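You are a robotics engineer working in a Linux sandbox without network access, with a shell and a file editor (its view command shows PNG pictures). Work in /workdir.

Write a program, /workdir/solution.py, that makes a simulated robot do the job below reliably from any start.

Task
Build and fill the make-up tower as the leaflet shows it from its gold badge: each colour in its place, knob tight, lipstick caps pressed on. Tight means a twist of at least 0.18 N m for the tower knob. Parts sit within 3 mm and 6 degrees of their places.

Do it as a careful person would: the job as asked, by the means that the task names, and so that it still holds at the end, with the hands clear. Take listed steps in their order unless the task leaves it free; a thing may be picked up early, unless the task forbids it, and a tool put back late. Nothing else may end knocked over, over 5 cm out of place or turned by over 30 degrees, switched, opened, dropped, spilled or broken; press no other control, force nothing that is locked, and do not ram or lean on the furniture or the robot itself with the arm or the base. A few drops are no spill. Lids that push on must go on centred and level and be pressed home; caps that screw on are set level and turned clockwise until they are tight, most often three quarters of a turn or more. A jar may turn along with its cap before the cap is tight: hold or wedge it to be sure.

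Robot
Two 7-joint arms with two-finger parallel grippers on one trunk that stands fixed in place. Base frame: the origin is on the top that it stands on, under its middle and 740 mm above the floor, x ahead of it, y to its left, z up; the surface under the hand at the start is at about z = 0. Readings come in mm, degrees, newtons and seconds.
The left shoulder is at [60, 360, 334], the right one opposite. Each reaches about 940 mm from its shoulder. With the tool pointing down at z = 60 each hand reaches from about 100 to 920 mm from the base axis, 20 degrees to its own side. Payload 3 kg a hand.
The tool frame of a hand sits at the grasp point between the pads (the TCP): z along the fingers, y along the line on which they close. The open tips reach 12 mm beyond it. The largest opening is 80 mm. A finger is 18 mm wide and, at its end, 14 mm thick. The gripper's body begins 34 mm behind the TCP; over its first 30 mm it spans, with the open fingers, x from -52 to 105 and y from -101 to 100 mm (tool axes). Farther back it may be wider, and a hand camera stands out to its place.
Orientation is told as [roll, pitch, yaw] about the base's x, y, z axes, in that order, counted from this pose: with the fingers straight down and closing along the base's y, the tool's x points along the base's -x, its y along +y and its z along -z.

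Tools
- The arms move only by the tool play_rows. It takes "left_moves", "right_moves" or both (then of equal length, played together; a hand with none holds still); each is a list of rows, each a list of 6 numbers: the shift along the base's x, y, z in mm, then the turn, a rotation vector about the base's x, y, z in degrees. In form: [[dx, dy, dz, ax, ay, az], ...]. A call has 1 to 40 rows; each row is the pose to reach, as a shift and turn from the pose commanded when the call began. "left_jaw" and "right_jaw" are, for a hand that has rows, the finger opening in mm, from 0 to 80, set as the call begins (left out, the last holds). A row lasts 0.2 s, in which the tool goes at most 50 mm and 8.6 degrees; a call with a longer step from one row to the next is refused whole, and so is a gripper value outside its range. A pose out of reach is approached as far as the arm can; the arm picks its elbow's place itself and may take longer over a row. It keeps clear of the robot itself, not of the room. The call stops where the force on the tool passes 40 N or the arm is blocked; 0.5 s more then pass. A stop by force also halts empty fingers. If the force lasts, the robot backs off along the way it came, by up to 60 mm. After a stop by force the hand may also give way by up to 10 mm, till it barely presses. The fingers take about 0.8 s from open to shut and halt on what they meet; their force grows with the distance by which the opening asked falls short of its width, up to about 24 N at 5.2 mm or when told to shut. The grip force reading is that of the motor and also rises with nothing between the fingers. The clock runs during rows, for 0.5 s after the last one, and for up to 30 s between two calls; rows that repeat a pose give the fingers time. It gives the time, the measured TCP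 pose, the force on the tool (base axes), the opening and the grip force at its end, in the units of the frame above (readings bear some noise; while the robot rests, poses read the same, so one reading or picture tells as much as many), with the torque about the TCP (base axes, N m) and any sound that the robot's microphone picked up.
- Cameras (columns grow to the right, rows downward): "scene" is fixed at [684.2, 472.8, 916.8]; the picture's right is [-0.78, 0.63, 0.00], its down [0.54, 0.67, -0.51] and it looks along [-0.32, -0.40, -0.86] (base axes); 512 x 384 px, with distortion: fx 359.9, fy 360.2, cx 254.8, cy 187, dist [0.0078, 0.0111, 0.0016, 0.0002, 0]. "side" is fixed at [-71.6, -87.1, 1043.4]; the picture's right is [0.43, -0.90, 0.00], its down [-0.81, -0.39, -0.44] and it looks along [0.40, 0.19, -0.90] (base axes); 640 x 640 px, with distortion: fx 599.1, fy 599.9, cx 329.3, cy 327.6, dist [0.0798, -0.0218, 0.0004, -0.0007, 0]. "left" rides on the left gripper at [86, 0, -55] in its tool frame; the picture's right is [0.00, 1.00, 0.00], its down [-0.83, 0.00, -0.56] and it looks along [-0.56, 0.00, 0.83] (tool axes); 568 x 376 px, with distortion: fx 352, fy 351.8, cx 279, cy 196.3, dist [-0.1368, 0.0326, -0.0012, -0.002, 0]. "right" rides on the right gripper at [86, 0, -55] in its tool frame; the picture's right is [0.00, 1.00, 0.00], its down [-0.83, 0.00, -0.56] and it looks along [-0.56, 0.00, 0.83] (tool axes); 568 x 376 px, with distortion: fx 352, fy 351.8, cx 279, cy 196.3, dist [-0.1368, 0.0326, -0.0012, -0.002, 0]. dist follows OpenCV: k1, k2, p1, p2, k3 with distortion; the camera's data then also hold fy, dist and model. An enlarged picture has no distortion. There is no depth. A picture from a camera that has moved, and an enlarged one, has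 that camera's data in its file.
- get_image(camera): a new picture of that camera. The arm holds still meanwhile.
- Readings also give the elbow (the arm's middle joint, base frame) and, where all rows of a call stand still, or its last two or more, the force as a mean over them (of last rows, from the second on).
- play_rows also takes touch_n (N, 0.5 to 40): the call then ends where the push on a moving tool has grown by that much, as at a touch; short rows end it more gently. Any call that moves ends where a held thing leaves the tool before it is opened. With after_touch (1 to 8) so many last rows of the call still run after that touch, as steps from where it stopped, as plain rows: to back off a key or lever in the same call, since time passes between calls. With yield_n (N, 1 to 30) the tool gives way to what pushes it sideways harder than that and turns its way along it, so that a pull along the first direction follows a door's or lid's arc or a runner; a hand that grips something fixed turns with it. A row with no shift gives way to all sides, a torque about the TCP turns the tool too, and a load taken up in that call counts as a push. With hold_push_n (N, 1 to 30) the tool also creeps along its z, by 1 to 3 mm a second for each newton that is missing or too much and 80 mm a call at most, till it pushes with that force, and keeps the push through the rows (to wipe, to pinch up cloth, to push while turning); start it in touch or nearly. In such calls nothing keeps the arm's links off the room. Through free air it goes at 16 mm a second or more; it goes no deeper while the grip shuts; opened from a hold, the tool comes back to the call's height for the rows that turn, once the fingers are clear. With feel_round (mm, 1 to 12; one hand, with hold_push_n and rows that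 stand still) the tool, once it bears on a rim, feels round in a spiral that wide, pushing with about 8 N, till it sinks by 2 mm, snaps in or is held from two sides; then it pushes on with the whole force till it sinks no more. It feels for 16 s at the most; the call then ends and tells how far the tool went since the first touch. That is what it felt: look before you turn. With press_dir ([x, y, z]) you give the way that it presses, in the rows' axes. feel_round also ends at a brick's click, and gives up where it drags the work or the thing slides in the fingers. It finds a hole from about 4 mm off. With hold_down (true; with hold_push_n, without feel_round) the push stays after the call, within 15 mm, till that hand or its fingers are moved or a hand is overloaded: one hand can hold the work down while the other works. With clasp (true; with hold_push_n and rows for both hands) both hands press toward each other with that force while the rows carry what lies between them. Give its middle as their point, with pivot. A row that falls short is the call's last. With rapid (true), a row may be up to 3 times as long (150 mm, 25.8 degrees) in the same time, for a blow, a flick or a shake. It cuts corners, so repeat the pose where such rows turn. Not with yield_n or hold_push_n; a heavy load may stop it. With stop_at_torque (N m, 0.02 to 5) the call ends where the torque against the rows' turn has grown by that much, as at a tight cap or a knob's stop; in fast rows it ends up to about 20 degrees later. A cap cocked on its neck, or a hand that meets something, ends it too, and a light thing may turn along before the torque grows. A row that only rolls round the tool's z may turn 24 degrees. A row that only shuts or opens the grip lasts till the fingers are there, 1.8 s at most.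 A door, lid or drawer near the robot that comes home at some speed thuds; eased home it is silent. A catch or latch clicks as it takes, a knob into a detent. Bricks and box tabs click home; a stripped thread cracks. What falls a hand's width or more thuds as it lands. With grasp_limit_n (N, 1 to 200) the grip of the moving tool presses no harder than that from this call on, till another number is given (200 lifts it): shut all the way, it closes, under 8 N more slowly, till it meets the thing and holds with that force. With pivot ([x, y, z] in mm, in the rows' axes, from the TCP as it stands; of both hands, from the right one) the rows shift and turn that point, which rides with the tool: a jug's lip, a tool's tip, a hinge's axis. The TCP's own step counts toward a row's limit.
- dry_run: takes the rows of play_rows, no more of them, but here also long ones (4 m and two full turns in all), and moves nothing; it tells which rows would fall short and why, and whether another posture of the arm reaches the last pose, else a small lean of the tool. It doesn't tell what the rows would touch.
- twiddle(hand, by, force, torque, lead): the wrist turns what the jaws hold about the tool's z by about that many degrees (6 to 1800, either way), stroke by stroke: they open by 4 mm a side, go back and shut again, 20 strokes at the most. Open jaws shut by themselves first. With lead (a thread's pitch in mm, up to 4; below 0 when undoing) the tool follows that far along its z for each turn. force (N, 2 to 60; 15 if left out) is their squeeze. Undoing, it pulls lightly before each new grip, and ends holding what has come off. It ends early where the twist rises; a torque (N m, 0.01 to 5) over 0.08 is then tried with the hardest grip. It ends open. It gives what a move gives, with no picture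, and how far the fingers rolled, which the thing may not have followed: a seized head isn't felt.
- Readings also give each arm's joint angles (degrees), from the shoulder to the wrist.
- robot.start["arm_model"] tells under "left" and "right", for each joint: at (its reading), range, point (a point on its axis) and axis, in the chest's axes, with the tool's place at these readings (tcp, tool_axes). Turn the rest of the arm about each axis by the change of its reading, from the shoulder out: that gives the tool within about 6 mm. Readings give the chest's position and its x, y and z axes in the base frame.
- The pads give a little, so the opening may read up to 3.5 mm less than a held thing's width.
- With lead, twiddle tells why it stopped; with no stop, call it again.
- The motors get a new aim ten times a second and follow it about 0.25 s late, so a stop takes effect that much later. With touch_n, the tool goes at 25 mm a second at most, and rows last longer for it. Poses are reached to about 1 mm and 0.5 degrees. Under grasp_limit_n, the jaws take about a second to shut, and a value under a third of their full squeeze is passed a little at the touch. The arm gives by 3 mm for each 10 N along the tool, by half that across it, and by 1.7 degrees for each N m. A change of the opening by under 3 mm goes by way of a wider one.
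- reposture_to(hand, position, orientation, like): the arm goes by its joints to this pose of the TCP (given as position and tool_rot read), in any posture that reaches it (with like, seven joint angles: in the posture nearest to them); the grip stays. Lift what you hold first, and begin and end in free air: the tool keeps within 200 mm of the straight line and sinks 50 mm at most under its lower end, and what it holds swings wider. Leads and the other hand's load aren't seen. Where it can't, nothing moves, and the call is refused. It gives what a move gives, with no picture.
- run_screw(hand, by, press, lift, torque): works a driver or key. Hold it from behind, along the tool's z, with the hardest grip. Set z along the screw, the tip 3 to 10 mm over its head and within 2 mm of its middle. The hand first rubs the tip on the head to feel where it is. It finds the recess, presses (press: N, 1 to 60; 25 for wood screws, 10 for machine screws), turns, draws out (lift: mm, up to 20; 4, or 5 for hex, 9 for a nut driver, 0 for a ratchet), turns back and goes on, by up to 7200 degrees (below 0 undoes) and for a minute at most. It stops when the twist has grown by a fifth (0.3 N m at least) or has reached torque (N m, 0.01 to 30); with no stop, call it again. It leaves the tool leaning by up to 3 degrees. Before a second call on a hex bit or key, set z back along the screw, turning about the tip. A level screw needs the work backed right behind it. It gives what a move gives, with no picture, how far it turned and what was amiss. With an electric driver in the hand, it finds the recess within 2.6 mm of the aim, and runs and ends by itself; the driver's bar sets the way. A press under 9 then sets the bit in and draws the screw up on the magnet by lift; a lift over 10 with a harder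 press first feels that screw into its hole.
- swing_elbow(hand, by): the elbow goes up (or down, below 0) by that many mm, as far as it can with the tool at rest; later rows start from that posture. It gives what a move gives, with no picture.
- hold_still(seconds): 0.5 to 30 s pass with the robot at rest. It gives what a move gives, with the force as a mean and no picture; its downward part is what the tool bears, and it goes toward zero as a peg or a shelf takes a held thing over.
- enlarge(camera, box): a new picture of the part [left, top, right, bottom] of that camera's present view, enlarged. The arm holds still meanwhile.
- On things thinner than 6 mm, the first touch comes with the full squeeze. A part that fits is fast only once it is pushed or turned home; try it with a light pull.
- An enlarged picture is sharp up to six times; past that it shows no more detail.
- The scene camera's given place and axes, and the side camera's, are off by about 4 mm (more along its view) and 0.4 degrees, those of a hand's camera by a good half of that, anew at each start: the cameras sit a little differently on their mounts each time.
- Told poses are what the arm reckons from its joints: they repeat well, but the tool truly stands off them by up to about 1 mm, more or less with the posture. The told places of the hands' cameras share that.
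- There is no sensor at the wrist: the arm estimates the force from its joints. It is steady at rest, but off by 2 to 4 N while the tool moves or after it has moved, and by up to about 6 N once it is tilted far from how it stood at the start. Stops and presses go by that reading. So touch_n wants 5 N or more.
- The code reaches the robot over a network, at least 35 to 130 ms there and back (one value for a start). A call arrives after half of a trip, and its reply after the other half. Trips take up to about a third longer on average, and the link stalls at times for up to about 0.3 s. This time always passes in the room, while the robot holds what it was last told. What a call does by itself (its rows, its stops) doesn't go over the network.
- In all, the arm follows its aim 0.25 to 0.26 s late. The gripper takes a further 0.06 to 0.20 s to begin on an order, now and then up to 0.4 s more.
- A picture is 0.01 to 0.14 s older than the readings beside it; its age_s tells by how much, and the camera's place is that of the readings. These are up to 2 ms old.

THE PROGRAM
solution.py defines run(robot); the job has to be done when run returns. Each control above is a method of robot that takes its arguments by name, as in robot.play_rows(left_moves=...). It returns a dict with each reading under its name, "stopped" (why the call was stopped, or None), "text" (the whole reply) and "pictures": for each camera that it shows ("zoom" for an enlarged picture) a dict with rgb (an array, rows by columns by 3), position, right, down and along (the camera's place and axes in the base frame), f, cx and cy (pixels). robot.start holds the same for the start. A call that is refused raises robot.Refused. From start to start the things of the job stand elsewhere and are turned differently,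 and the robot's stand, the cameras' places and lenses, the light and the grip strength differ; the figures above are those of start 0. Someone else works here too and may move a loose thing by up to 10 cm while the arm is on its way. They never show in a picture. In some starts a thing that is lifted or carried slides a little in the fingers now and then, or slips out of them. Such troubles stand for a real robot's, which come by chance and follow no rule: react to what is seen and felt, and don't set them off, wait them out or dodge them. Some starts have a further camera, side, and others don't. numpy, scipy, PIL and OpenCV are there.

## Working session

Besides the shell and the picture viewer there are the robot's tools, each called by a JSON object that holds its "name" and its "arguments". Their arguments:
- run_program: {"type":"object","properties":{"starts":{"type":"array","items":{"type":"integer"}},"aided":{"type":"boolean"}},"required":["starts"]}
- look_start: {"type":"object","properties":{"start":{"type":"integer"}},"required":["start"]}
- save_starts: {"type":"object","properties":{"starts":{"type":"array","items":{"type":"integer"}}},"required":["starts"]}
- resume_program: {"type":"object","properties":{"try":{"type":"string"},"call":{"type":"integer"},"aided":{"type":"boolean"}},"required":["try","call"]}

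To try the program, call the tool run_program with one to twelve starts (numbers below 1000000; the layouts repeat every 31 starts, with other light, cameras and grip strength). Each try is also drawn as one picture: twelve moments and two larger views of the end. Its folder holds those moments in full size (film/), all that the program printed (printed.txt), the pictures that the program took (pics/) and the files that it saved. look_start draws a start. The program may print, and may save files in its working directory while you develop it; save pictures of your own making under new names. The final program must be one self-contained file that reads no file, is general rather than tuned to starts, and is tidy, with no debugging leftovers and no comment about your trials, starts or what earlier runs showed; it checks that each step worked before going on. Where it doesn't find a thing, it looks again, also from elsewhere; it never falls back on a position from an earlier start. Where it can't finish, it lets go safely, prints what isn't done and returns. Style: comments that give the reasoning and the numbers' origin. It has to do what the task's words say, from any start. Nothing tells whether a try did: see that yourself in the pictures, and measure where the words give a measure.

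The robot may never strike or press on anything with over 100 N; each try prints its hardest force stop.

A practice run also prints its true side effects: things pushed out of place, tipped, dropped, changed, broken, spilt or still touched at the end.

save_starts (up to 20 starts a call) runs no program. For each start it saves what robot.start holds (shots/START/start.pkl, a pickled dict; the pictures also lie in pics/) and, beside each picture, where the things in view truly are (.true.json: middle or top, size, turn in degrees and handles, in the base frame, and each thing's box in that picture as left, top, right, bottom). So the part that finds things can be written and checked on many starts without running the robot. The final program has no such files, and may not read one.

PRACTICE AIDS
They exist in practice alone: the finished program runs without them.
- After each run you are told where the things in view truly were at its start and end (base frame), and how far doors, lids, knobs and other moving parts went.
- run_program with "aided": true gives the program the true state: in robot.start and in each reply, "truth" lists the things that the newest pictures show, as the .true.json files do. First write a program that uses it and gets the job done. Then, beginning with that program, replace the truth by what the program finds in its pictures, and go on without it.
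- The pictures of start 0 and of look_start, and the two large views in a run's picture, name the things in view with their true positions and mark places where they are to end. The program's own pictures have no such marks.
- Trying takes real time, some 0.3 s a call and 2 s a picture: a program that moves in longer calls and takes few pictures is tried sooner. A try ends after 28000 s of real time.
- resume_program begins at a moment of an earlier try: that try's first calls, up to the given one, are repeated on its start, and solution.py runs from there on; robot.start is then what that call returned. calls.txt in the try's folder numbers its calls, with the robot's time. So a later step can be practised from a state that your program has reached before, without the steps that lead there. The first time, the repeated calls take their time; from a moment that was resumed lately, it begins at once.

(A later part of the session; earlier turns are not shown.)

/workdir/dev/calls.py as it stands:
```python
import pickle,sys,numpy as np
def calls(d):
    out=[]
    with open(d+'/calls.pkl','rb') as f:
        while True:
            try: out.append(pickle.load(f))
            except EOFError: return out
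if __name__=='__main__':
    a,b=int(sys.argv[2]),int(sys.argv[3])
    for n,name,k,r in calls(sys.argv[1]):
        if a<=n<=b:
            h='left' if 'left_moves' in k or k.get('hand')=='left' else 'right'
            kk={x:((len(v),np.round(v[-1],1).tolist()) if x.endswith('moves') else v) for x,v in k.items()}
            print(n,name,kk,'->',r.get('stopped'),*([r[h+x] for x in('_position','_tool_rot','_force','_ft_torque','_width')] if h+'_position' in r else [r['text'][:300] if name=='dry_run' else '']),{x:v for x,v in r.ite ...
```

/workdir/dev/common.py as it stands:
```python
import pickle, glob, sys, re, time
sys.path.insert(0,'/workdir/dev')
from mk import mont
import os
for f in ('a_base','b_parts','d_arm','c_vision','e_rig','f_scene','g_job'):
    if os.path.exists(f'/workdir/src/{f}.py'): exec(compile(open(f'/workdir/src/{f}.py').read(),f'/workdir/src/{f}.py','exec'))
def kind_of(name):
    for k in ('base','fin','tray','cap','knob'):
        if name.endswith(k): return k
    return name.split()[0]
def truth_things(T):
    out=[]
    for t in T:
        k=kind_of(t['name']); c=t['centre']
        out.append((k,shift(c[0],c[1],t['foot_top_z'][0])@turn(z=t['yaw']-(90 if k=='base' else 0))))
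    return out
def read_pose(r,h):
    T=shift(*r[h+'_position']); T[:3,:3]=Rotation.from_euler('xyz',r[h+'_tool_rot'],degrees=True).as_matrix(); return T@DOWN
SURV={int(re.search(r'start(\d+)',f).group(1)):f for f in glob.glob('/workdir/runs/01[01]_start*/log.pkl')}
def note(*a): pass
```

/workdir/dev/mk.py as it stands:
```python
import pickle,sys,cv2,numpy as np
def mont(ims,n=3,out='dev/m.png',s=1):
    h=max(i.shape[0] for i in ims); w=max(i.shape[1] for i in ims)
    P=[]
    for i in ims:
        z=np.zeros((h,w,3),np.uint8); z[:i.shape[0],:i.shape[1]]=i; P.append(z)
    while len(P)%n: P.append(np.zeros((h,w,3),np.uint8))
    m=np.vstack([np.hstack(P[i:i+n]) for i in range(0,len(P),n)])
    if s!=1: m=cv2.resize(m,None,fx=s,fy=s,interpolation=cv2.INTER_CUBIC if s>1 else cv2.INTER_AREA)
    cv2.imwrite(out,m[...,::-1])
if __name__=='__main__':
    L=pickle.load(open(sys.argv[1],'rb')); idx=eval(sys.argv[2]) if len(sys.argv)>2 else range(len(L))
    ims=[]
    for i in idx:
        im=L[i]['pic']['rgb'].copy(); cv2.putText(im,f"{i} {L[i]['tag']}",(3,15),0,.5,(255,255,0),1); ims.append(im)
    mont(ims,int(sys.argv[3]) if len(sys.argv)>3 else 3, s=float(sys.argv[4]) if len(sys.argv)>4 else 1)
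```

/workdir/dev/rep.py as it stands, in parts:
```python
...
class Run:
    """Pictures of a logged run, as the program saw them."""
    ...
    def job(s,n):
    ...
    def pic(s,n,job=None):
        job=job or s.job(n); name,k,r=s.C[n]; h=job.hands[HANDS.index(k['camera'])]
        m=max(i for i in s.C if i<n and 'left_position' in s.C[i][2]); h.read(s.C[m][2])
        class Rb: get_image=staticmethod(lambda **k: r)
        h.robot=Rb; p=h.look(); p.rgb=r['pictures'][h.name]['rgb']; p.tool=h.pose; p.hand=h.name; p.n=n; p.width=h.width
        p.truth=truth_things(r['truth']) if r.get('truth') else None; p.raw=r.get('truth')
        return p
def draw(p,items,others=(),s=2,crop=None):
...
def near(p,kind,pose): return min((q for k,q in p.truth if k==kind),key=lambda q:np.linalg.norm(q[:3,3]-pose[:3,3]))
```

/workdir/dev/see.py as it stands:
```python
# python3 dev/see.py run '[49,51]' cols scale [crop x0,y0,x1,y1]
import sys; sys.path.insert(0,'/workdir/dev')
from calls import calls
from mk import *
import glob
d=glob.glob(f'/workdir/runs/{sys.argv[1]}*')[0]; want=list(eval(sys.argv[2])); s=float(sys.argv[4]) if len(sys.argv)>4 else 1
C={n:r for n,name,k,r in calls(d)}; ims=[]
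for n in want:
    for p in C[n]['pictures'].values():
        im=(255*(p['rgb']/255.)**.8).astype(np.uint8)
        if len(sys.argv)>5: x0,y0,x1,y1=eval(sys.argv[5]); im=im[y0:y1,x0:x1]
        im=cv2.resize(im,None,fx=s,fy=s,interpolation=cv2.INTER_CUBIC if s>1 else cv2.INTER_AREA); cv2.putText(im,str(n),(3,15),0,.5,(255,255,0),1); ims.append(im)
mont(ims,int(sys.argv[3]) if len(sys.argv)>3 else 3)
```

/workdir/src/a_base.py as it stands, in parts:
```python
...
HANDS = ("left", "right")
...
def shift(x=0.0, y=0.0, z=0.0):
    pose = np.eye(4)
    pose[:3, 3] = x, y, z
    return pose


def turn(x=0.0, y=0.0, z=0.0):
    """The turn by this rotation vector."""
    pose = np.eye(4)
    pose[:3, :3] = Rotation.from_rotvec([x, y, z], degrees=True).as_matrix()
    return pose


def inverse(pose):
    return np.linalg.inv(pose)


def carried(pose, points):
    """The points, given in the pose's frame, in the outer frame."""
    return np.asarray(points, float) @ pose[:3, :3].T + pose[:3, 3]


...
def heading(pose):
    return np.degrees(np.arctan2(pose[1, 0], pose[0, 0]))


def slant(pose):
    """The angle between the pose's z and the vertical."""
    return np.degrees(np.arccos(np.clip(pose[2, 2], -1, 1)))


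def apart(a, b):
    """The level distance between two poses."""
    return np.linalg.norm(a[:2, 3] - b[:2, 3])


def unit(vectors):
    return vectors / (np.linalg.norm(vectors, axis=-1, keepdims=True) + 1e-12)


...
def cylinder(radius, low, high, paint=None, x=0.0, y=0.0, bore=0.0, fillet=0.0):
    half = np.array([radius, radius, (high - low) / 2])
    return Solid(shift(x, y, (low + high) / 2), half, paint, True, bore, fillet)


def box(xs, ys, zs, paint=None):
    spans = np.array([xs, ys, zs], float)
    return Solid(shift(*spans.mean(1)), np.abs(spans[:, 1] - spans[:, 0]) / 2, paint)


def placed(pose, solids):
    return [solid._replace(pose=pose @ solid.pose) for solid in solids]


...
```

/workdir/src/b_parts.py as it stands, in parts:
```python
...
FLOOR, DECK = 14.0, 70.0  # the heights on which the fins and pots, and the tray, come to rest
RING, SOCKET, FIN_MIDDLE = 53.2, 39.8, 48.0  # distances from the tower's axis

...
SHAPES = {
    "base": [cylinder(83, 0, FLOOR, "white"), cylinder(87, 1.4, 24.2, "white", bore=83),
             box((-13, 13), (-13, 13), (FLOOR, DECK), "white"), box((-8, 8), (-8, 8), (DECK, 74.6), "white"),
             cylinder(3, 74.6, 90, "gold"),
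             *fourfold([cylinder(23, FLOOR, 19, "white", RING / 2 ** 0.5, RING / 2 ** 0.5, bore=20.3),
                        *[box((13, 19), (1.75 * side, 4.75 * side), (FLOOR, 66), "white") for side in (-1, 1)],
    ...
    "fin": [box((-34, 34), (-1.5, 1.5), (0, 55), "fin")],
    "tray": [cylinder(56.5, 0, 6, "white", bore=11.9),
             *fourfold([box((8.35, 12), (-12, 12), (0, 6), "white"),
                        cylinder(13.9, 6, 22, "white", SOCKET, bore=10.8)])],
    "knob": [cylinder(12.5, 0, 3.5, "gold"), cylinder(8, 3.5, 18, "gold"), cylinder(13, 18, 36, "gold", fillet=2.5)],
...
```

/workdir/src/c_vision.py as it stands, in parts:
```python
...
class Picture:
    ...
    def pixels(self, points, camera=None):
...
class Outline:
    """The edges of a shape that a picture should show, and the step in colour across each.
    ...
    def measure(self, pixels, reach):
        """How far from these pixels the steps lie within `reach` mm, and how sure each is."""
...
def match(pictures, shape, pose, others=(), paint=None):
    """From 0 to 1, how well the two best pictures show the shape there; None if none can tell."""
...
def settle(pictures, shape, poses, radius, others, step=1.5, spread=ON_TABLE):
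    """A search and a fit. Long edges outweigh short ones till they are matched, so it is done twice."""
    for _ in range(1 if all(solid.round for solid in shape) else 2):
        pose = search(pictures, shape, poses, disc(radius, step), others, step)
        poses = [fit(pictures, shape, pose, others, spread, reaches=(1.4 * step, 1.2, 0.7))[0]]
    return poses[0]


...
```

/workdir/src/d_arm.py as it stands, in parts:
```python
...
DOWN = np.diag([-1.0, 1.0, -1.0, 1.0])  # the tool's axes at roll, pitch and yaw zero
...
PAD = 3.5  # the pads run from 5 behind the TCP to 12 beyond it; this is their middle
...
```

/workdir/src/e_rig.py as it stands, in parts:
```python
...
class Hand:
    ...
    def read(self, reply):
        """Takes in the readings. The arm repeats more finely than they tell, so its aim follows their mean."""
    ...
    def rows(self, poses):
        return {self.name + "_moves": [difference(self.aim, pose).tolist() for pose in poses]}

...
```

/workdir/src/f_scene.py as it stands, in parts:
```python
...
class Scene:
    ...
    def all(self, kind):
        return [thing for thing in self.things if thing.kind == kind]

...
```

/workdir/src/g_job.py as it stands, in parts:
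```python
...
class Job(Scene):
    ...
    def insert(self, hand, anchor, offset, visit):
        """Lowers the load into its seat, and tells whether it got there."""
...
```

```bash
cd /workdir; python3 - <<'E'
import sys; sys.path.insert(0,'dev')
from calls import calls
import numpy as np
for s,rng in ((1,(87,90)),(4,(84,100)),(5,(245,250)),(5,(266,278)),(5,(385,413))):
    last=None; seen=set()
    for n,name,k,r in calls(f'runs/020_start{s}'):
        if 'left_position' in r: last=r
        if rng[0]<=n<=rng[1] and name=='dry_run' and 'short' in r['text']:
            h=next(iter(k))[:-6]
            if len(seen)<3: print(s,n,h,len(k[h+'_moves']),last[h+'_position'],last[h+'_tool_rot'],last[h+'_joint angles'],np.round(k[h+'_moves'][-1]),r['text'][:420])
            seen.add(n)
E
grep -A12 "^37[2-9]" runs/020_start5/notes.txt | cut -c1-150 | head -30
```

```text
1 89 right 14 [397.8, 0.0, 137.5] [-0.2, 0.0, -0.2] [26.4, 10.8, 19.8, 138.6, -7.2, 31.6, 52.2] [-241.  170.  -90.   13.   11. -100.] right hand would fall short: row 10, 11, 12, 13, 14 (row 10: the arm would meet the robot's body; short by 4.0 mm and 64.0 degrees; another posture of the arm reaches the last pose)
4 95 right 14 [238.9, 195.9, 124.5] [0.0, 14.9, -109.3] [34.5, 26.2, 34.3, 127.8, -41.5, 19.4, -148.5] [ 281. -165.  -67.    0.    0.  104.] right hand would fall short: row 10, 11, 12, 13, 14 (row 10: joint 2, 7 at its end (1 is at the shoulder); short by 11.0 mm and 121.0 degrees; another posture of the arm reaches the last pose)
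4 96 right 14 [238.9, 195.9, 124.5] [0.0, 14.9, -109.3] [34.5, 26.2, 34.3, 127.8, -41.5, 19.4, -148.5] [ 152. -436.  -81.    0.    0.  109.] right hand would fall short: row 10, 11, 12, 13, 14 (row 10: joint 2, 7 at its end (1 is at the shoulder); short by 16.0 mm and 130.0 degrees; another posture of the arm reaches the last pose)
5 247 left 13 [336.9, -56.7, 169.2] [-0.5, 0.1, -6.5] [3.6, 11.1, 51.9, 137.0, -14.1, 36.6, 59.9] [-256.  -47. -139.   16.  -10.  126.] left hand would fall short: row 9, 10, 11, 12, 13 (row 9: the arm would meet the robot's body; short by 8.0 mm and 108.0 degrees; another posture of the arm reaches the last pose)
5 267 left 16 [338.7, -13.0, 191.7] [-0.3, 15.0, 38.0] [-8.1, -0.7, 58.1, 142.2, 24.2, 41.0, 69.2] [  0.  -0. -83.  15.  -5.  67.] left hand would fall short: row 12, 13, 14, 15, 16 (row 12: joint 7 at its end (1 is at the shoulder); short by 0.0 mm and 80.0 degrees; another posture of the arm reaches the last pose)
5 269 right 26 [360.0, -440.0, 558.5] [0.4, -0.1, -0.3] [-1.5, -41.6, -8.1, 122.3, -5.0, 98.9, -8.0] [ -21.  427. -451.   -0.    0.  -60.] right hand would fall short: row 9, 10, 11, 12, 14, 15, 16 (row 9: the arm would meet the robot's body; short by 7.0 mm and 43.0 degrees; another posture of the arm reaches the last pose)
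5 270 left 19 [359.4, 440.0, 560.4] [-0.5, -0.1, -0.1] [-21.4, -41.0, 3.6, 122.0, 2.9, 99.0, -18.3] [ -21. -453. -451.    0.    0.  120.] left hand would fall short: row 17, 18, 19 (row 17: the arm would meet the robot's body; short by 0.0 mm and 55.0 degrees; another posture of the arm reaches the last pose)
372 turned 0.20 stopped in row 3 (left hand): the torque grew by the amount asked; the commanded pose is now the measured one [-2.60 2.00 -0.80] [0.11
374 twist 0.31 None 30.1 None
376 locate tray [1.47 -0.34 0.51 0.00 0.00 -0.80] 0.18
376 TROUBLE Lost("the tray isn't where it was")
385 again base [0.27 -0.13 0.00 0.00 0.00 -13.9] 0.48
391 badge <340.0 -13.8 0.0|31.4> [0.00 0.79 0.00 0.00] 0.23
391 stroke left 60 -180
394 locate tray [1.35 -0.08 0.73 0.00 0.00 -0.75] 0.52
396 locate tray [0.03 -0.04 0.68 0.00 0.00 -0.05] 0.48
400 turned 167.8 stopped in row 3 (left hand): the torque grew by the amount asked; the commanded pose is now the measured one [0.10 2.20 -0.30] [-0.1
402 twist 0.29 None -137.4 None
404 locate tray [2.87 3.5 0.69 0.00 0.00 4.7] 0.39
404 knob height [0.09 -0.09 -0.14 0.00 0.00 0.00]
404 DONE 10
404 plan purple left <504.0 -67.9 0.0|0.5> 0.00 0.83 2.23 34 [0.00 0.00 1.00]
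408 locate purple [1.64 -0.32 -0.34 0.00 0.00 0.01] 0.38
```

```bash
cd /workdir; cat > dev/t17.py <<'E'
import sys; sys.path.insert(0,'/workdir/dev')
from rep import *
# in-hand truth: offset of the thing's centre from the TCP (world axes turned by the tool's yaw), tilt
for d in sorted(sum([glob.glob(f'/workdir/runs/{p}') for p in sys.argv[1:]],[])):
    last=None; hold={h:None for h in HANDS}; print(d)
    C=calls(d); T=None
    for n,name,k,r in C:
        if 'left_position' in r: last=r
        if r.get('truth') and name=='get_image': T=r['truth']
        if r.get('stopped') and 'left the tool' in r['stopped']: print('  ',n,'DROP',r.get('heard'),[(last[h+'_position'],last[h+'_width']) for h in HANDS if h+'_moves' in k])
        for h in HANDS:
            P=read_pose(last,h) if last else None
            if k.get(h+'_jaw')==0 and r[h+'_width']>1 and T:
                t=min(T,key=lambda t:np.linalg.norm(np.array(t['centre'])-P[:3,3]))
                if np.linalg.norm(np.array(t['centre'])-P[:3,3])<50: hold[h]=(t['name'],carried(inverse(P),t['centre']),P,t['tilt'],[n]); 
            elif k.get(h+'_jaw',0)>0 or (last and last[h+'_width']<1):
                if hold[h] and len(hold[h][4])>1: print('  ',hold[h][0][:12],'lean',round(slant(hold[h][2]@DOWN)),*hold[h][4])
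                hold[h]=None
            if name=='get_image' and k['camera']==h and hold[h]:
                c=[t for t in r['truth'] if t['name']==hold[h][0]]
                if c:
                    t=min(c,key=lambda t:np.linalg.norm(np.array(t['centre'])-P[:3,3]))
                    dv=hold[h][2][:3,:3]@(carried(inverse(P),t['centre'])-hold[h][1]); dv=turn(z=-heading(hold[h][2]@DOWN))[:3,:3]@dv
                    lean=slant(P@DOWN)-slant(hold[h][2]@DOWN)
                    hold[h][4].append('%d:(%.0f %.0f %.0f t%d%s)'%(n,*dv,t['tilt'],' L%.0f'%lean if abs(lean)>1.5 else ''))
E
python3 dev/t17.py '020_*' | cut -c1-250
```

```text
/workdir/runs/020_start1
   divider fin lean 0 41 45:(-1 -1 -1 t0) 47:(-1 -1 -1 t0)
   divider fin lean 0 59 63:(1 0 -1 t0) 65:(-0 0 -0 t0)
   divider fin lean 0 77 81:(-0 -1 -1 t0) 83:(-1 -1 -0 t0)
   divider fin lean 15 97 101:(0 0 -0 t0) 103:(1 0 -0 t0)
   black eye ge lean 30 116 120:(-1 -1 -0 t0) 122:(-1 0 -0 t16 L16) 128:(-0 0 -1 t13 L16) 130:(-1 -0 0 t13 L16) 136:(-1 -0 -1 t12 L16) 138:(0 0 -0 t12 L16)
   yellow lip b lean 22 155 159:(1 0 -1 t0) 161:(1 0 -1 t20 L20)
   green clay m lean 30 175 179:(1 0 -1 t0) 181:(-0 0 -1 t7 L7) 187:(-0 1 -1 t8 L8) 189:(-0 0 0 t8 L8)
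/workdir/runs/020_start4
   divider fin lean 0 38 42:(-0 1 -0 t0) 44:(-1 1 -1 t0)
   divider fin lean 0 56 60:(-0 0 -0 t0) 62:(-1 0 -1 t0)
   divider fin lean 0 74 78:(0 -0 -1 t0) 80:(1 0 -1 t0)
   divider fin lean 15 93 99:(-0 -0 -8 t1)
   divider fin lean 0 119 123:(-0 0 0 t0) 125:(0 1 0 t26 L26) 130:(0 1 -0 t27 L26)
/workdir/runs/020_start5
   divider fin lean 0 41 45:(0 -0 -1 t0) 47:(1 -0 -0 t0)
   divider fin lean 0 59 63:(0 0 -1 t0) 65:(-0 -0 -0 t0)
   divider fin lean 0 77 81:(0 0 0 t0) 83:(0 -0 -1 t0)
   divider fin lean 0 95 99:(0 0 -0 t0) 101:(-0 1 -1 t0)
   black eye ge lean 30 114 118:(1 -0 -1 t0) 120:(1 -0 -1 t16 L16) 126:(2 0 -1 t14 L16) 128:(2 0 -1 t14 L16)
   yellow lip b lean 22 145 149:(-0 0 -1 t0) 151:(-0 1 0 t0)
   165 DROP None [([425.4, 416.3, 112.1], 0.0)]
   green clay m lean 22 182 186:(-0 -1 -1 t0) 188:(1 -1 -1 t36 L36)
   blue night c lean 22 209 213:(1 1 -0 t0) 215:(1 0 -1 t36 L36)
   lipstick tra lean 0 235 239:(0 -0 -0 t0) 241:(0 -0 0 t0)
/workdir/runs/020_start8
   divider fin lean 0 38 42:(-0 -0 -1 t0) 44:(-0 -0 -1 t0)
   divider fin lean 0 56 60:(-0 -1 -0 t0) 62:(-0 -0 -1 t0)
   divider fin lean 0 74 78:(1 -0 -1 t0) 80:(1 -0 -1 t0)
   divider fin lean 0 92 96:(0 -1 -1 t0) 98:(0 -0 -1 t0)
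   black eye ge lean 30 110 115:(-1 -0 -1 t0) 117:(-0 -0 -1 t34 L34)
   yellow lip b lean 22 135 139:(0 -0 -1 t0) 141:(0 0 -0 t21 L20) 148:(2 0 -1 t14 L24) 150:(2 0 0 t14 L24) 156:(2 0 -0 t12 L24) 158:(2 1 0 t12 L25) 164:(4 -0 0 t7 L24)
   yellow lip b lean 30 175 179:(1 -1 -1 t0) 181:(1 0 -1 t16 L16)
   green clay m lean 30 195 199:(0 -1 -1 t0) 201:(0 -0 -0 t35 L36) 206:(1 -0 -0 t2 L-2) 208:(1 0 -1 t21 L21) 213:(-0 -0 -1 t21 L21) 215:(0 -0 -0 t21 L21) 220:(1 0 -0 t21 L21)
   green clay m lean 22 248 252:(-1 -0 -1 t0) 254:(-0 -0 -0 t0)
   blue night c lean 30 267 271:(-0 0 -1 t0) 273:(-0 1 -1 t7 L7) 280:(1 1 -1 t1 L7) 282:(2 -1 -0 t0 L7)
   lipstick tra lean 0 294 298:(1 -1 -0 t0) 300:(-0 -1 0 t0)
   621 DROP None [([360.0, 7.4, 109.7], 0.0)]
```

```bash
cd /workdir; cat > dev/t18.py <<'E'
import sys; sys.path.insert(0,'/workdir/dev')
from rep import *
ims=[]
for run,n,kind in (('020_start5',186,'green'),('020_start5',213,'blue'),('020_start1',159,'yellow'),('020_start8',115,'black'),('020_start1',179,'green'),('020_start8',139,'yellow')):
    R=Run(run); job=R.job(n); p=R.pic(n,job)
    pose=near(p,kind,p.tool); pose[:2,3]=carried(p.tool,[0,0,PAD])[:2]
    others=job.others(*job.all(kind))
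    print(match([p],SHAPES[kind],pose,others))
    ims.append(draw(p,[(SHAPES[kind],pose)],others,2.6,(190,220,380,376)))
mont(ims,3)
E
OMP_NUM_THREADS=1 python3 dev/t18.py
```

```text
-0.0903332751905015
-0.03068720485924384
0.42784495158543556
0.6025606941029318
-0.24192358886621668
0.09195624643830383
```

View /workdir/dev/m.png

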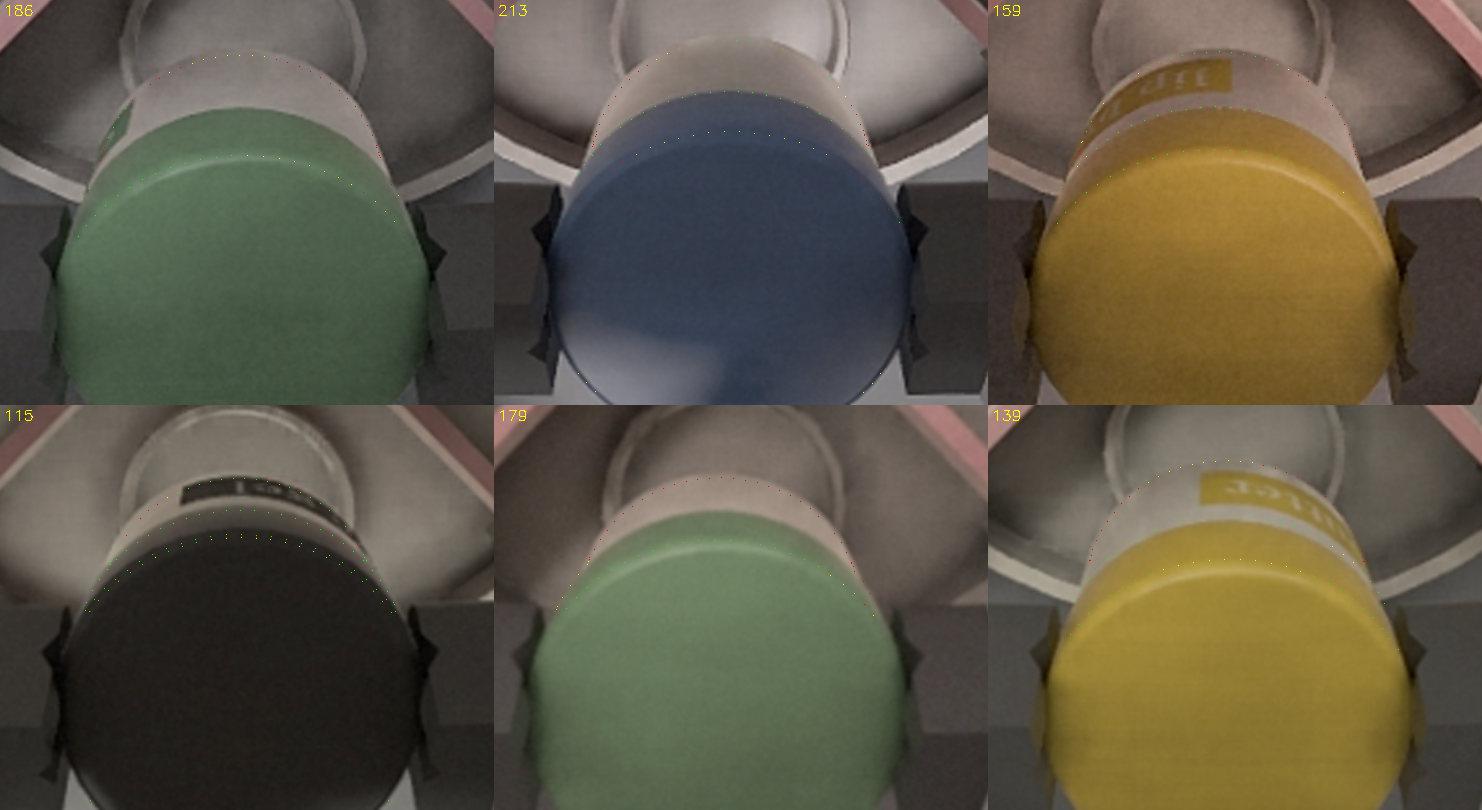

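```bash
cd /workdir; awk '$1>=395' runs/020_start8/notes.txt | grep -v "^[0-9]* stroke\|OutOfReach" | cut -c1-130 | head -60; python3 dev/calls.py runs/020_start5 344 347 | cut -c1-420
```

```text
396 turned 210.0 None [0.40 2.30 -0.30] [0.31 0.08 -0.08] None
402 turned 157.3 stopped in row 2 (left hand): the torque grew by the amount asked; the commanded pose is now the measured one [2.
404 twist 0.24 None -127.0 None
410 turned 168.0 stopped in row 3 (left hand): the torque grew by the amount asked; the commanded pose is now the measured one [-3
412 twist 0.13 None -137.8 None
417 turned 49.6 stopped in row 5 (left hand): the torque grew by the amount asked; the commanded pose is now the measured one [0.6
419 twist 0.16 None -19.3 None
423 turned 18.8 stopped in row 3 (left hand): the torque grew by the amount asked; the commanded pose is now the measured one [-2.
425 twist 0.17 None 11.7 None
429 turned 71.1 stopped in row 7 (left hand): the torque grew by the amount asked; the commanded pose is now the measured one [-0.
431 twist 0.10 None -40.5 None
436 turned 210.0 None [1.10 -0.50 1.90] [0.09 0.05 0.23] None
442 turned 156.7 stopped in row 2 (left hand): the torque grew by the amount asked; the commanded pose is now the measured one [-1
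444 twist 0.26 None -126.4 None
449 turned 74.2 stopped in row 7 (left hand): the torque grew by the amount asked; the commanded pose is now the measured one [-1.
451 twist 0.23 None -43.8 None
455 turned 1.10 stopped in row 3 (left hand): the torque grew by the amount asked; the commanded pose is now the measured one [-0.
457 twist 0.08 None 29.0 None
461 turned 37.1 stopped in row 5 (left hand): the torque grew by the amount asked; the commanded pose is now the measured one [-1.
463 twist 0.40 stopped in row 5 (left hand): the torque grew by the amount asked; the commanded pose is now the measured one 17.9 
465 locate tray [0.87 0.09 0.63 0.00 0.00 0.95] 0.17
465 TROUBLE Lost("the tray isn't where it was")
474 again base [1.98 -0.02 0.00 0.00 0.00 -20.8] 0.45
480 badge <365.8 15.7 0.0|163.4> [0.00 0.00 0.00 0.00] 0.25
483 badge <365.8 16.1 0.0|-106.6> [0.00 0.00 0.00 0.00] 0.25
489 badge <366.0 16.4 0.0|-106.7> [0.99 0.00 0.00 0.00] 0.25
493 locate tray [-1.15 0.30 1.01 0.00 0.00 -0.35] 0.53
495 locate tray [-0.16 -0.08 0.96 0.00 0.00 0.01] 0.54
499 turned 210.0 None [-1.30 1.60 2.60] [-0.03 -0.13 0.09] None
504 turned 3.2 stopped in row 3 (left hand): the torque grew by the amount asked; the commanded pose is now the measured one [1.00
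506 twist 0.06 None 26.9 None
511 turned 157.3 stopped in row 2 (left hand): the torque grew by the amount asked; the commanded pose is now the measured one [-0
513 twist 0.40 stopped in row 13 (left hand): the torque grew by the amount asked; the commanded pose is now the measured one -116
515 locate tray [-4.7 2.37 0.04 0.00 0.00 -0.34] 0.07
515 TROUBLE Lost("the tray isn't where it was")
524 again base [-2.08 -5.8 0.00 0.00 0.00 -26.0] 0.45
532 badge <362.8 10.9 0.0|46.7> [0.00 0.00 0.00 0.00] 0.25
535 badge <362.6 11.2 0.0|-133.0> [0.00 0.00 0.00 0.00] 0.24
538 badge <362.3 11.5 0.0|47.0> [0.00 0.00 0.00 0.00] 0.26
543 badge <362.2 11.3 0.0|47.1> [0.89 0.00 0.00 0.00] 0.26
547 locate tray [-0.04 -1.37 1.22 0.00 0.00 -0.47] 0.50
549 locate tray [-0.05 0.07 1.01 0.00 0.00 -0.04] 0.49
553 turned 163.4 stopped in row 3 (left hand): the torque grew by the amount asked; the commanded pose is now the measured one [-1
555 twist 0.24 None -133.0 None
560 turned 49.8 stopped in row 5 (left hand): the torque grew by the amount asked; the commanded pose is now the measured one [0.6
562 twist 0.12 None -19.5 None
566 turned 22.0 stopped in row 3 (left hand): the torque grew by the amount asked; the commanded pose is now the measured one [-2.
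568 twist 0.21 None 8.6 None
573 turned 209.5 stopped in row 5 (left hand): the torque grew by the amount asked; the commanded pose is now the measured one [-1
575 twist 0.24 None -178.9 None
580 turned 5.9 stopped in row 3 (left hand): the torque grew by the amount asked; the commanded pose is now the measured one [-0.4
582 twist 0.34 None 24.4 None
584 locate tray [-2.54 -1.92 0.59 0.00 0.00 1.17] 0.13
584 TROUBLE Lost("the tray isn't where it was")
593 again base [-1.61 -1.91 0.00 0.00 0.00 -15.0] 0.45
599 badge <360.0 7.9 0.0|121.9> [0.96 0.00 0.00 0.00] 0.23
602 locate tray [0.10 0.27 0.90 0.00 0.00 -0.67] 0.50
604 locate tray [-0.09 0.02 0.94 0.00 0.00 -0.07] 0.47
608 turned 178.1 stopped in row 3 (left hand): the torque grew by the amount asked; the commanded pose is now the measured one [-3
610 twist 0.22 None -147.7 None
344 play_rows {'left_moves': (1, [0.0, 0.0, 0.0, 0.0, 0.0, 0.0]), 'left_jaw': 0.0} -> None [339.4, -13.0, 109.6] [-0.2, -0.1, 59.9] [0.2, 0.8, 0.7] [0.01, -0.04, -0.01] 25.0 
345 play_rows {'left_moves': (12, [-0.1, -0.0, -0.5, 0.1, 0.0, -154.0]), 'stop_at_torque': 0.22} -> stopped in row 12 (left hand): the torque grew by the amount asked; the commanded pose is now the measured one [339.2, -13.5, 108.6] [0.1, 0.0, -94.0] [-0.6, 0.8, -1.8] [0.01, -0.48, 0.0] 25.0 
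346 play_rows {'left_moves': (17, [0.0, 0.4, 0.4, 0.0, 0.1, -30.0]), 'stop_at_torque': 0.396} -> None [339.2, -13.1, 108.6] [0.0, 0.2, -123.5] [0.2, 0.9, 0.1] [0.15, -0.1, 0.19] 25.0 
347 play_rows {'left_moves': (1, [0.0, 0.0, 0.0, 0.0, 0.0, 0.0]), 'left_jaw': 38.0} -> None [339.2, -13.1, 108.6] [0.0, 0.2, -124.2] [0.4, 0.3, -0.4] [0.19, 0.08, -0.1] 37.9 
```

```bash
cd /workdir; awk '$1>=227 && $1<=286' runs/020_start5/notes.txt | grep -v "^[0-9]* stroke\|OutOfReach" | cut -c1-230; python3 dev/see.py 020_start5 '[254,259,261,266]' 2 1.1
```

```text
227 locate base [-0.05 -0.84 0.48 0.00 0.00 -0.03] 0.60
227 locate blue [-2.98 3.8 0.01 0.00 0.00 -0.00] 0.13
227 UNSEEN
227 DONE 8
227 plan tray left <428.4 185.7 0.0|36.2> 0.00 1.40 4.0 41.8 [0.00 0.00 1.00]
231 locate tray [0.94 1.99 1.20 0.00 0.00 -0.05] 0.69
233 locate tray [-0.14 -0.00 1.18 0.00 0.00 0.06] 0.69
235 grasp None 27.6 [-0.35 0.09 -0.30 -0.14 0.02 -0.23] [-1.10 1.40 2.70]
239 SLID [0.80 0.22 -1.23 -0.46 -0.17 -0.21] 0.51 0.51 27.6
239 locate base [1.60 0.97 0.11 0.00 0.00 -0.28] 0.42
241 in hand [-0.04 -0.02 -0.05 0.15 -0.14 0.14] 0.54 0.54 27.6
241 locate base [0.01 -0.15 0.16 0.00 0.00 0.03] 0.41
242 down True [-0.18 -0.42 1.12 -0.02 -0.10 0.20] [-0.40 0.00 1.40] None
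245 locate tray [-0.15 -0.93 1.09 0.00 0.00 0.27] 0.55
245 DONE 9
245 plan knob left <80.1 -103.1 0.0|0.7> 15.0 2.84 1.16 40 [0.00 0.00 1.00]
247 plan knob left <80.1 -103.1 0.0|0.7> 15.0 2.94 1.13 40 [0.00 0.00 1.00]
251 locate knob [2.12 -1.04 -0.20 0.00 0.00 0.01] 0.84
253 locate knob [0.06 -0.05 -0.39 0.00 0.00 0.03] 0.81
255 grasp None 25.2 [0.01 -0.04 -0.38 0.14 0.14 -0.01] [-0.10 -0.10 1.00]
259 in hand [-0.01 -0.03 -0.43 -0.13 -0.72 -0.03] 0.54 0.54 25.2
259 locate tray [0.26 0.23 1.03 0.00 0.00 -0.15] 0.52
261 in hand [0.09 -0.00 -0.31 -0.15 -0.47 -0.04] 0.47 0.52 25.2
261 locate tray [-0.03 0.13 1.29 0.00 0.00 -0.08] 0.48
262 down True [0.01 0.08 7.3 -0.07 0.03 -0.16] [-0.90 1.20 -0.20] None
263 FELT stopped in row 5 (left hand): it sank and bears again, or is held from two sides; the commanded pose is now the measured one [-2.49 4.5 1.35 -0.16 -0.17 -0.51] [-0.70 0.90 0.60] None
266 locate tray [-2.51 2.84 1.22 0.00 0.00 0.50] 0.56
266 locate knob [0.87 1.82 -0.10 0.00 0.00 0.00] 0.60
280 locate tray [0.41 0.32 1.10 0.00 0.00 -0.14] 0.49
282 locate tray [-0.24 -0.11 1.05 0.00 0.00 -0.17] 0.52
286 turned 210.0 None [-4.1 5.2 1.60] [-0.05 -0.12 -0.04] None
```

View /workdir/dev/m.png

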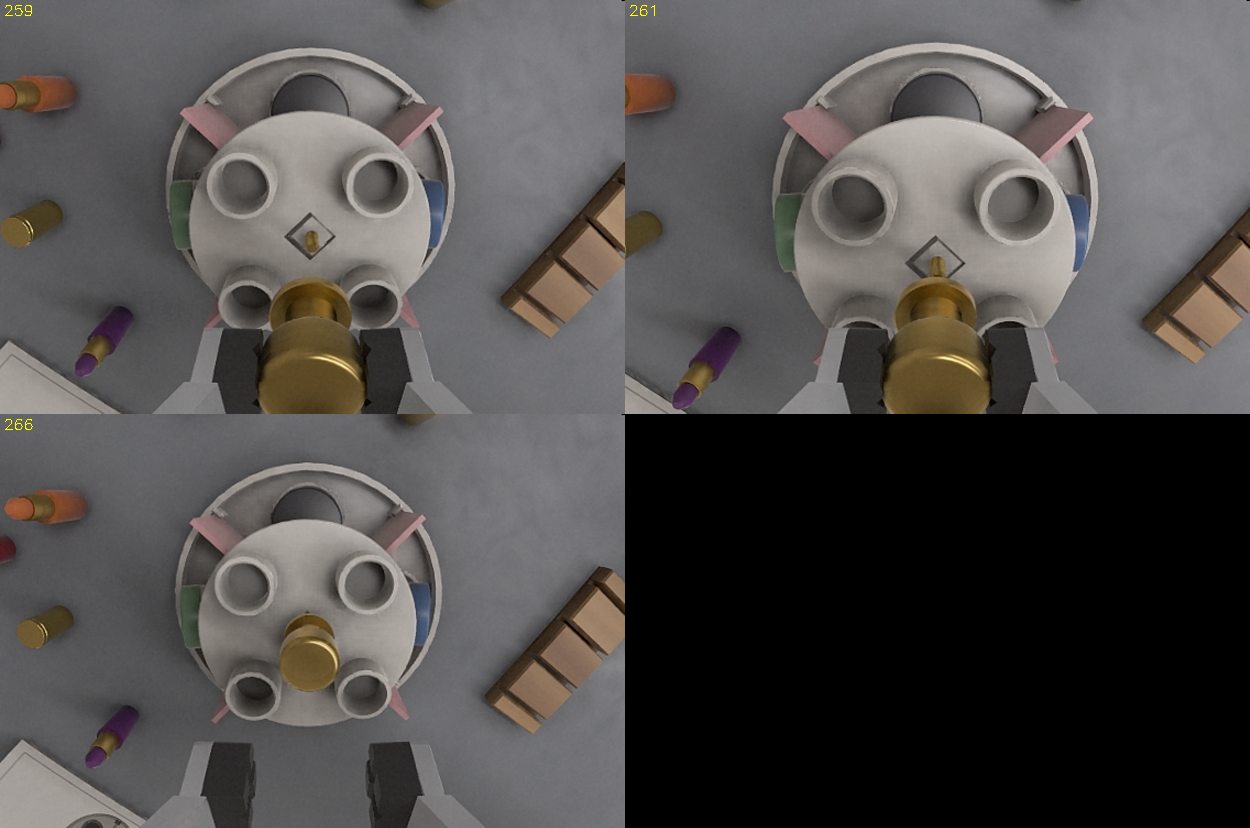

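```bash
cd /workdir; python3 - <<'E'
import glob,re,collections,numpy as np
for f in sorted(glob.glob('runs/020_*/notes.txt')):
    D=collections.defaultdict(list)
    for l in open(f):
        m=re.match(r'\d+ locate (\w+) \[(.*)\] (\S+)',l)
        if m and float(m[3])>.3: D[m[1] if m[1] not in('black','yellow','green','blue') else 'pot'].append(float(m[2].split()[2]))
    print(f[5:16],{k:'%.2f±%.2f(%d)'%(np.mean(v),np.std(v),len(v)) for k,v in D.items()})
E
sed -n 1,59p dev/meas.py | head -5
```

```text
020_start1/ {'fin': '0.17±0.24(12)', 'base': '-0.32±0.25(27)', 'pot': '-0.14±0.34(8)'}
020_start4/ {'fin': '0.24±0.17(13)', 'base': '-0.24±0.24(11)'}
020_start5/ {'fin': '0.11±0.21(12)', 'base': '-0.11±0.35(32)', 'pot': '-0.01±0.30(12)', 'tray': '0.92±0.31(13)', 'knob': '-0.23±0.12(3)', 'purple': '-0.46±0.12(2)'}
020_start8/ {'fin': '0.29±0.28(12)', 'base': '-0.14±0.31(36)', 'pot': '-0.03±0.44(16)', 'tray': '1.04±0.11(14)', 'knob': '-0.17±0.25(3)'}
import sys; sys.path.insert(0,'/workdir/dev')
import pickle,numpy as np,cv2
from scipy.spatial.transform import Rotation as Rot
from scipy.ndimage import map_coordinates
from scipy.optimize import least_squares
```

```bash
cd /workdir; cat > dev/dims.py <<'E'
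import sys; sys.path.insert(0,'/workdir/dev')
from rep import *
from scipy.optimize import least_squares
kind=sys.argv[1]; data=[]
for run in sys.argv[2:]:
    R=Run(run)
    for l in open(R.d+'/notes.txt'):
        m=re.match(r'(\d+) locate (\w+) \[(.*)\] (\S+)',l)
        if m and m[2]==kind and float(m[4])>.35 and R.C[int(m[1])][0]=='get_image':
            n=int(m[1]); job=R.job(n); p=R.pic(n,job)
            T=[q for k,q in p.truth if k==kind]
            if not T: continue
            pose=near(p,kind,p.tool); others=[s for k,q in p.truth if k in SHAPES and q is not pose and apart(q,pose)+abs(q[2,3]-pose[2,3])>1 for s in placed(q,SHAPES[k])]
            if 1<p.width<30: p.riders=p.riders+placed(p.tool,[cylinder(16,-10,40)])
            pose=settle([p],SHAPES[kind],[pose],3,others,1.5,(10,10,1,0,0,5))
            o=Outline(p,SHAPES[kind],pose,others); px=p.pixels(carried(pose,o.points)); off,sure=o.measure(px,.8)
            data.append((p,pose,o,px+off[:,None]*o.normals,sure,near(p,kind,p.tool)[2,3]))
circ={}
for s in SHAPES[kind]:
    if s.round:
        c=s.pose[:3,3]
        for r in [s.half[0]]+[s.bore]*bool(s.bore):
            for z in (c[2]-s.half[2],c[2]+s.half[2]): circ.setdefault((round(np.hypot(*c[:2]),1),round(r,1),round(z,1)),[]).append(c[:2])
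keys=list(circ); rows=[]
for p,pose,o,px,sure,z0 in data:
    K=np.full(len(px),-1); Cc=np.zeros((len(px),2))
    for i,k in enumerate(keys):
        for c in circ[k]:
            on=(np.abs(np.hypot(*(o.points[:,:2]-c).T)-k[1])<.1)&(np.abs(o.points[:,2]-k[2])<.1); K[on]=i; Cc[on]=c
    g=(K>=0)&(sure>.15); rows.append((K[g],Cc[g],o.points[g],px[g],o.normals[g],o.scale[g],sure[g]))
def res(x):
    dr,dz,ds=x[:len(keys)],x[len(keys):2*len(keys)],x[2*len(keys)]; out=[dr/3,dz/3]
    for i,((p,pose,o,_,_,z0),(K,Cc,P,px,nor,sc,sure)) in enumerate(zip(data,rows)):
        q=x[2*len(keys)+1+4*i:][:4]; Q=P.copy(); Q[:,:2]+=unit(P[:,:2]-Cc)*dr[K,None]+unit(Cc)*ds; Q[:,2]+=dz[K]
        W=carried(shift(*q[:3])@pose@turn(z=q[3]),Q)
        out+=[((p.pixels(W)-px)*nor).sum(1)/np.maximum(sc,1)/.25*np.sqrt(sure),[(pose[2,3]+q[2]-z0)/.08]]
    return np.concatenate(out)
x=least_squares(res,np.zeros(2*len(keys)+1+4*len(data)),loss='soft_l1').x
print(len(data),'pictures; distance',x[2*len(keys)].round(2))
for i,k in enumerate(keys): print([float(v) for v in k],sum((r[0]==i).sum() for r in rows),'dr %.2f dz %.2f'%(x[i],x[len(keys)+i]))
E
OMP_NUM_THREADS=1 python3 dev/dims.py tray 020_start5 020_start8
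```

```text
27 pictures; distance 0.43
[0.0, 56.5, 0.0] 556 dr 0.65 dz 1.17
[0.0, 56.5, 6.0] 2568 dr 0.72 dz -0.56
[0.0, 11.9, 0.0] 15 dr -0.13 dz 0.89
[0.0, 11.9, 6.0] 294 dr 0.10 dz -0.31
[39.8, 13.9, 6.0] 835 dr 0.00 dz -0.20
[39.8, 13.9, 22.0] 3113 dr 0.03 dz -0.10
[39.8, 10.8, 6.0] 115 dr -0.10 dz -0.21
[39.8, 10.8, 22.0] 1881 dr 0.70 dz 0.16
```

```bash
cd /workdir; OMP_NUM_THREADS=1 python3 dev/dims.py base 020_start5 020_start4; OMP_NUM_THREADS=1 python3 dev/dims.py knob 020_start5 020_start8
```

```text
42 pictures; distance -0.04
[0.0, 83.0, 0.0] 27 dr 0.07 dz -0.42
[0.0, 83.0, 14.0] 952 dr -0.07 dz -0.02
[0.0, 87.0, 1.4] 58 dr 0.12 dz -1.27
[0.0, 87.0, 24.2] 4164 dr -0.07 dz -0.18
[0.0, 83.0, 1.4] 71 dr -0.15 dz -0.24
[0.0, 83.0, 24.2] 3745 dr -0.18 dz 0.19
[0.0, 3.0, 74.6] 70 dr -0.12 dz 1.26
[0.0, 3.0, 90.0] 102 dr -0.02 dz -1.52
[53.2, 23.0, 14.0] 1185 dr 0.27 dz 0.70
[53.2, 23.0, 19.0] 3680 dr 0.00 dz 0.09
[53.2, 20.3, 14.0] 1431 dr -0.04 dz -0.34
[53.2, 20.3, 19.0] 2573 dr 0.47 dz 0.38
0 pictures; distance 0.0
[0.0, 12.5, 0.0] 0 dr 0.00 dz 0.00
[0.0, 12.5, 3.5] 0 dr 0.00 dz 0.00
[0.0, 8.0, 3.5] 0 dr 0.00 dz 0.00
[0.0, 8.0, 18.0] 0 dr 0.00 dz 0.00
[0.0, 13.0, 18.0] 0 dr 0.00 dz 0.00
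[0.0, 13.0, 36.0] 0 dr 0.00 dz 0.00
```

```bash
cd /workdir; python3 - <<'E'
s=open('src/b_parts.py').read()
s=s.replace("53.2, 39.8, 48.0","53.2, 40.1, 48.0")
s=s.replace('cylinder(56.5, 0, 6, "white", bore=11.9)','cylinder(57.1, 0.8, 5.6, "white", bore=11.9)').replace("box((8.35, 12), (-12, 12), (0, 6), \"white\")","box((8.35, 12), (-12, 12), (0.8, 5.6), \"white\")").replace('cylinder(13.9, 6, 22, "white", SOCKET, bore=10.8)','cylinder(13.9, 5.6, 22, "white", SOCKET, bore=11.3)')
open('src/b_parts.py','w').write(s)
E
(OMP_NUM_THREADS=1 timeout 550 python3 dev/t14.py '[0,3,6,7,9,10,11,14,15,16]' > /tmp/a.txt &  OMP_NUM_THREADS=1 timeout 550 python3 dev/t14.py '[12,13,17,28,18,19,20,21,22]' > /tmp/b.txt; wait); cat /tmp/a.txt /tmp/b.txt
```

```text
0 | <199.0 34.0 0.0|-175.0> | black | -130 | l lean 15 post=-3 pole=-13 | r lean -15 post=-3
0 | <199.0 34.0 0.0|-175.0> | blue | 140 | l lean 15 post=-3 | r lean 15 post=-3
3 | <250.0 230.0 0.0|-3.0> | fin | 87 | l lean -15 reach=-40 | r lean -15 other=-13
3 | <250.0 230.0 0.0|-3.0> | green | 132 | l lean 15 reach=-40 rolled=-20 | r lean 15 other=-35
3 stroke 120
6 | <174.0 37.0 0.0|-93.0> | blue | -138 | l lean 15 post=-11 pole=-15 | r lean 15 post=-11
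7 | <250.0 -200.0 0.0|-180.0> | fin | -90 | l lean -15 other=-1 | r lean 0 reach=-40
7 | <250.0 -200.0 0.0|-180.0> | black | -135 | l lean 15 other=-40 | r lean 15 reach=-40 rolled=-20
12 | <321.0 -223.0 0.0|5.0> | yellow | -130 | l lean 15 other=-35 | r lean 60 things=-6 reach=-40
13 | <143.0 -167.0 0.0|-83.0> | fin | -83 | l lean -15 other=-32 | r lean 0 reach=-40
13 | <143.0 -167.0 0.0|-83.0> | fin | -173 | l lean -15 other=-52 | r lean 0 reach=-40
13 | <143.0 -167.0 0.0|-83.0> | blue | -128 | l lean 15 other=-98 pole=-6 | r lean 15 reach=-40 rolled=-20
13 <143.0 -167.0 0.0|-83.0> no stroke
17 | <202.0 -91.0 0.0|65.0> | green | -160 | l lean 15 pole=-29 | r lean 15 reach=-40
28 | <195.0 -106.0 0.0|-124.0> | black | -79 | l lean 15 other=-3 | r lean 15 reach=-40
28 | <195.0 -106.0 0.0|-124.0> | blue | -169 | l lean 15 other=-2 pole=-37 | r lean 15 reach=-40
```

```bash
cd /workdir; ls runs | tr '\n' ' '; cat dev/t1.py; ls dev/*.pkl /tmp/*.pkl 2>/dev/null; python3 - <<'E'
import pickle,glob
f=glob.glob('/workdir/runs/010_start*/log.pkl')[0]; L=pickle.load(open(f,'rb')); print(type(L),len(L)); 
x=L[0] if isinstance(L,list) else L
print(type(x), list(x.keys())[:30] if hasattr(x,'keys') else [type(y) for y in x])
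E
```

```text
003_start0 004_start1 005_start1 006_start32 007_start1 008_start1 009_start1 010_start3 010_start7 011_start12 011_start14 011_start15 011_start17 011_start19 011_start2 011_start22 011_start23 011_start25 011_start9 012_start1 013_start1 013_start2 013_start4 014_start1 014_start2 014_start4 015_start2 016_start2 017_start2 018_start2 019_start1 019_start4 020_start1 020_start4 020_start5 020_start8 # survey offline: python3 dev/t1.py RUN...
import sys; sys.path.insert(0,'/workdir/dev')
from rep import *
import common
from mock import _fmt
ims=[]
for run in sys.argv[1:]:
    R=Run(run); job=R.job(1); ns=[n for n,(name,k,r) in R.C.items() if name=='get_image'][:10]
    P=[R.pic(n,job) for n in ns]; job.things=[]; O=Overview(P); job.things=[Thing('leaflet',O.leaflet())]
    f=O.find(SHAPES["base"][:2],"white",[np.eye(4)],job.others(),3); job.base=Thing('base',f[0][1]); job.things.append(job.base)
    out=[]; common.note=lambda k,F: out.append(k+' '+' '.join('%.2f'%s for s,p in F)); job.find_missing(P); print(run,' | '.join(out)); print([_fmt(t.pose) for t in job.all('wooden rack')])
    im=np.dstack([np.nan_to_num(O.blend(lambda c:c[...,k],0)) for k in range(3)]); ims.append(np.clip(im*(70+70*O.table[...,None]),0,255).astype(np.uint8))
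mont(ims,3)
dev/g1.pkl
dev/g2.pkl
dev/state.pkl
<class 'list'> 10
<class 'dict'> ['tag', 'hand', 'pic', 'truth', 'read']
```

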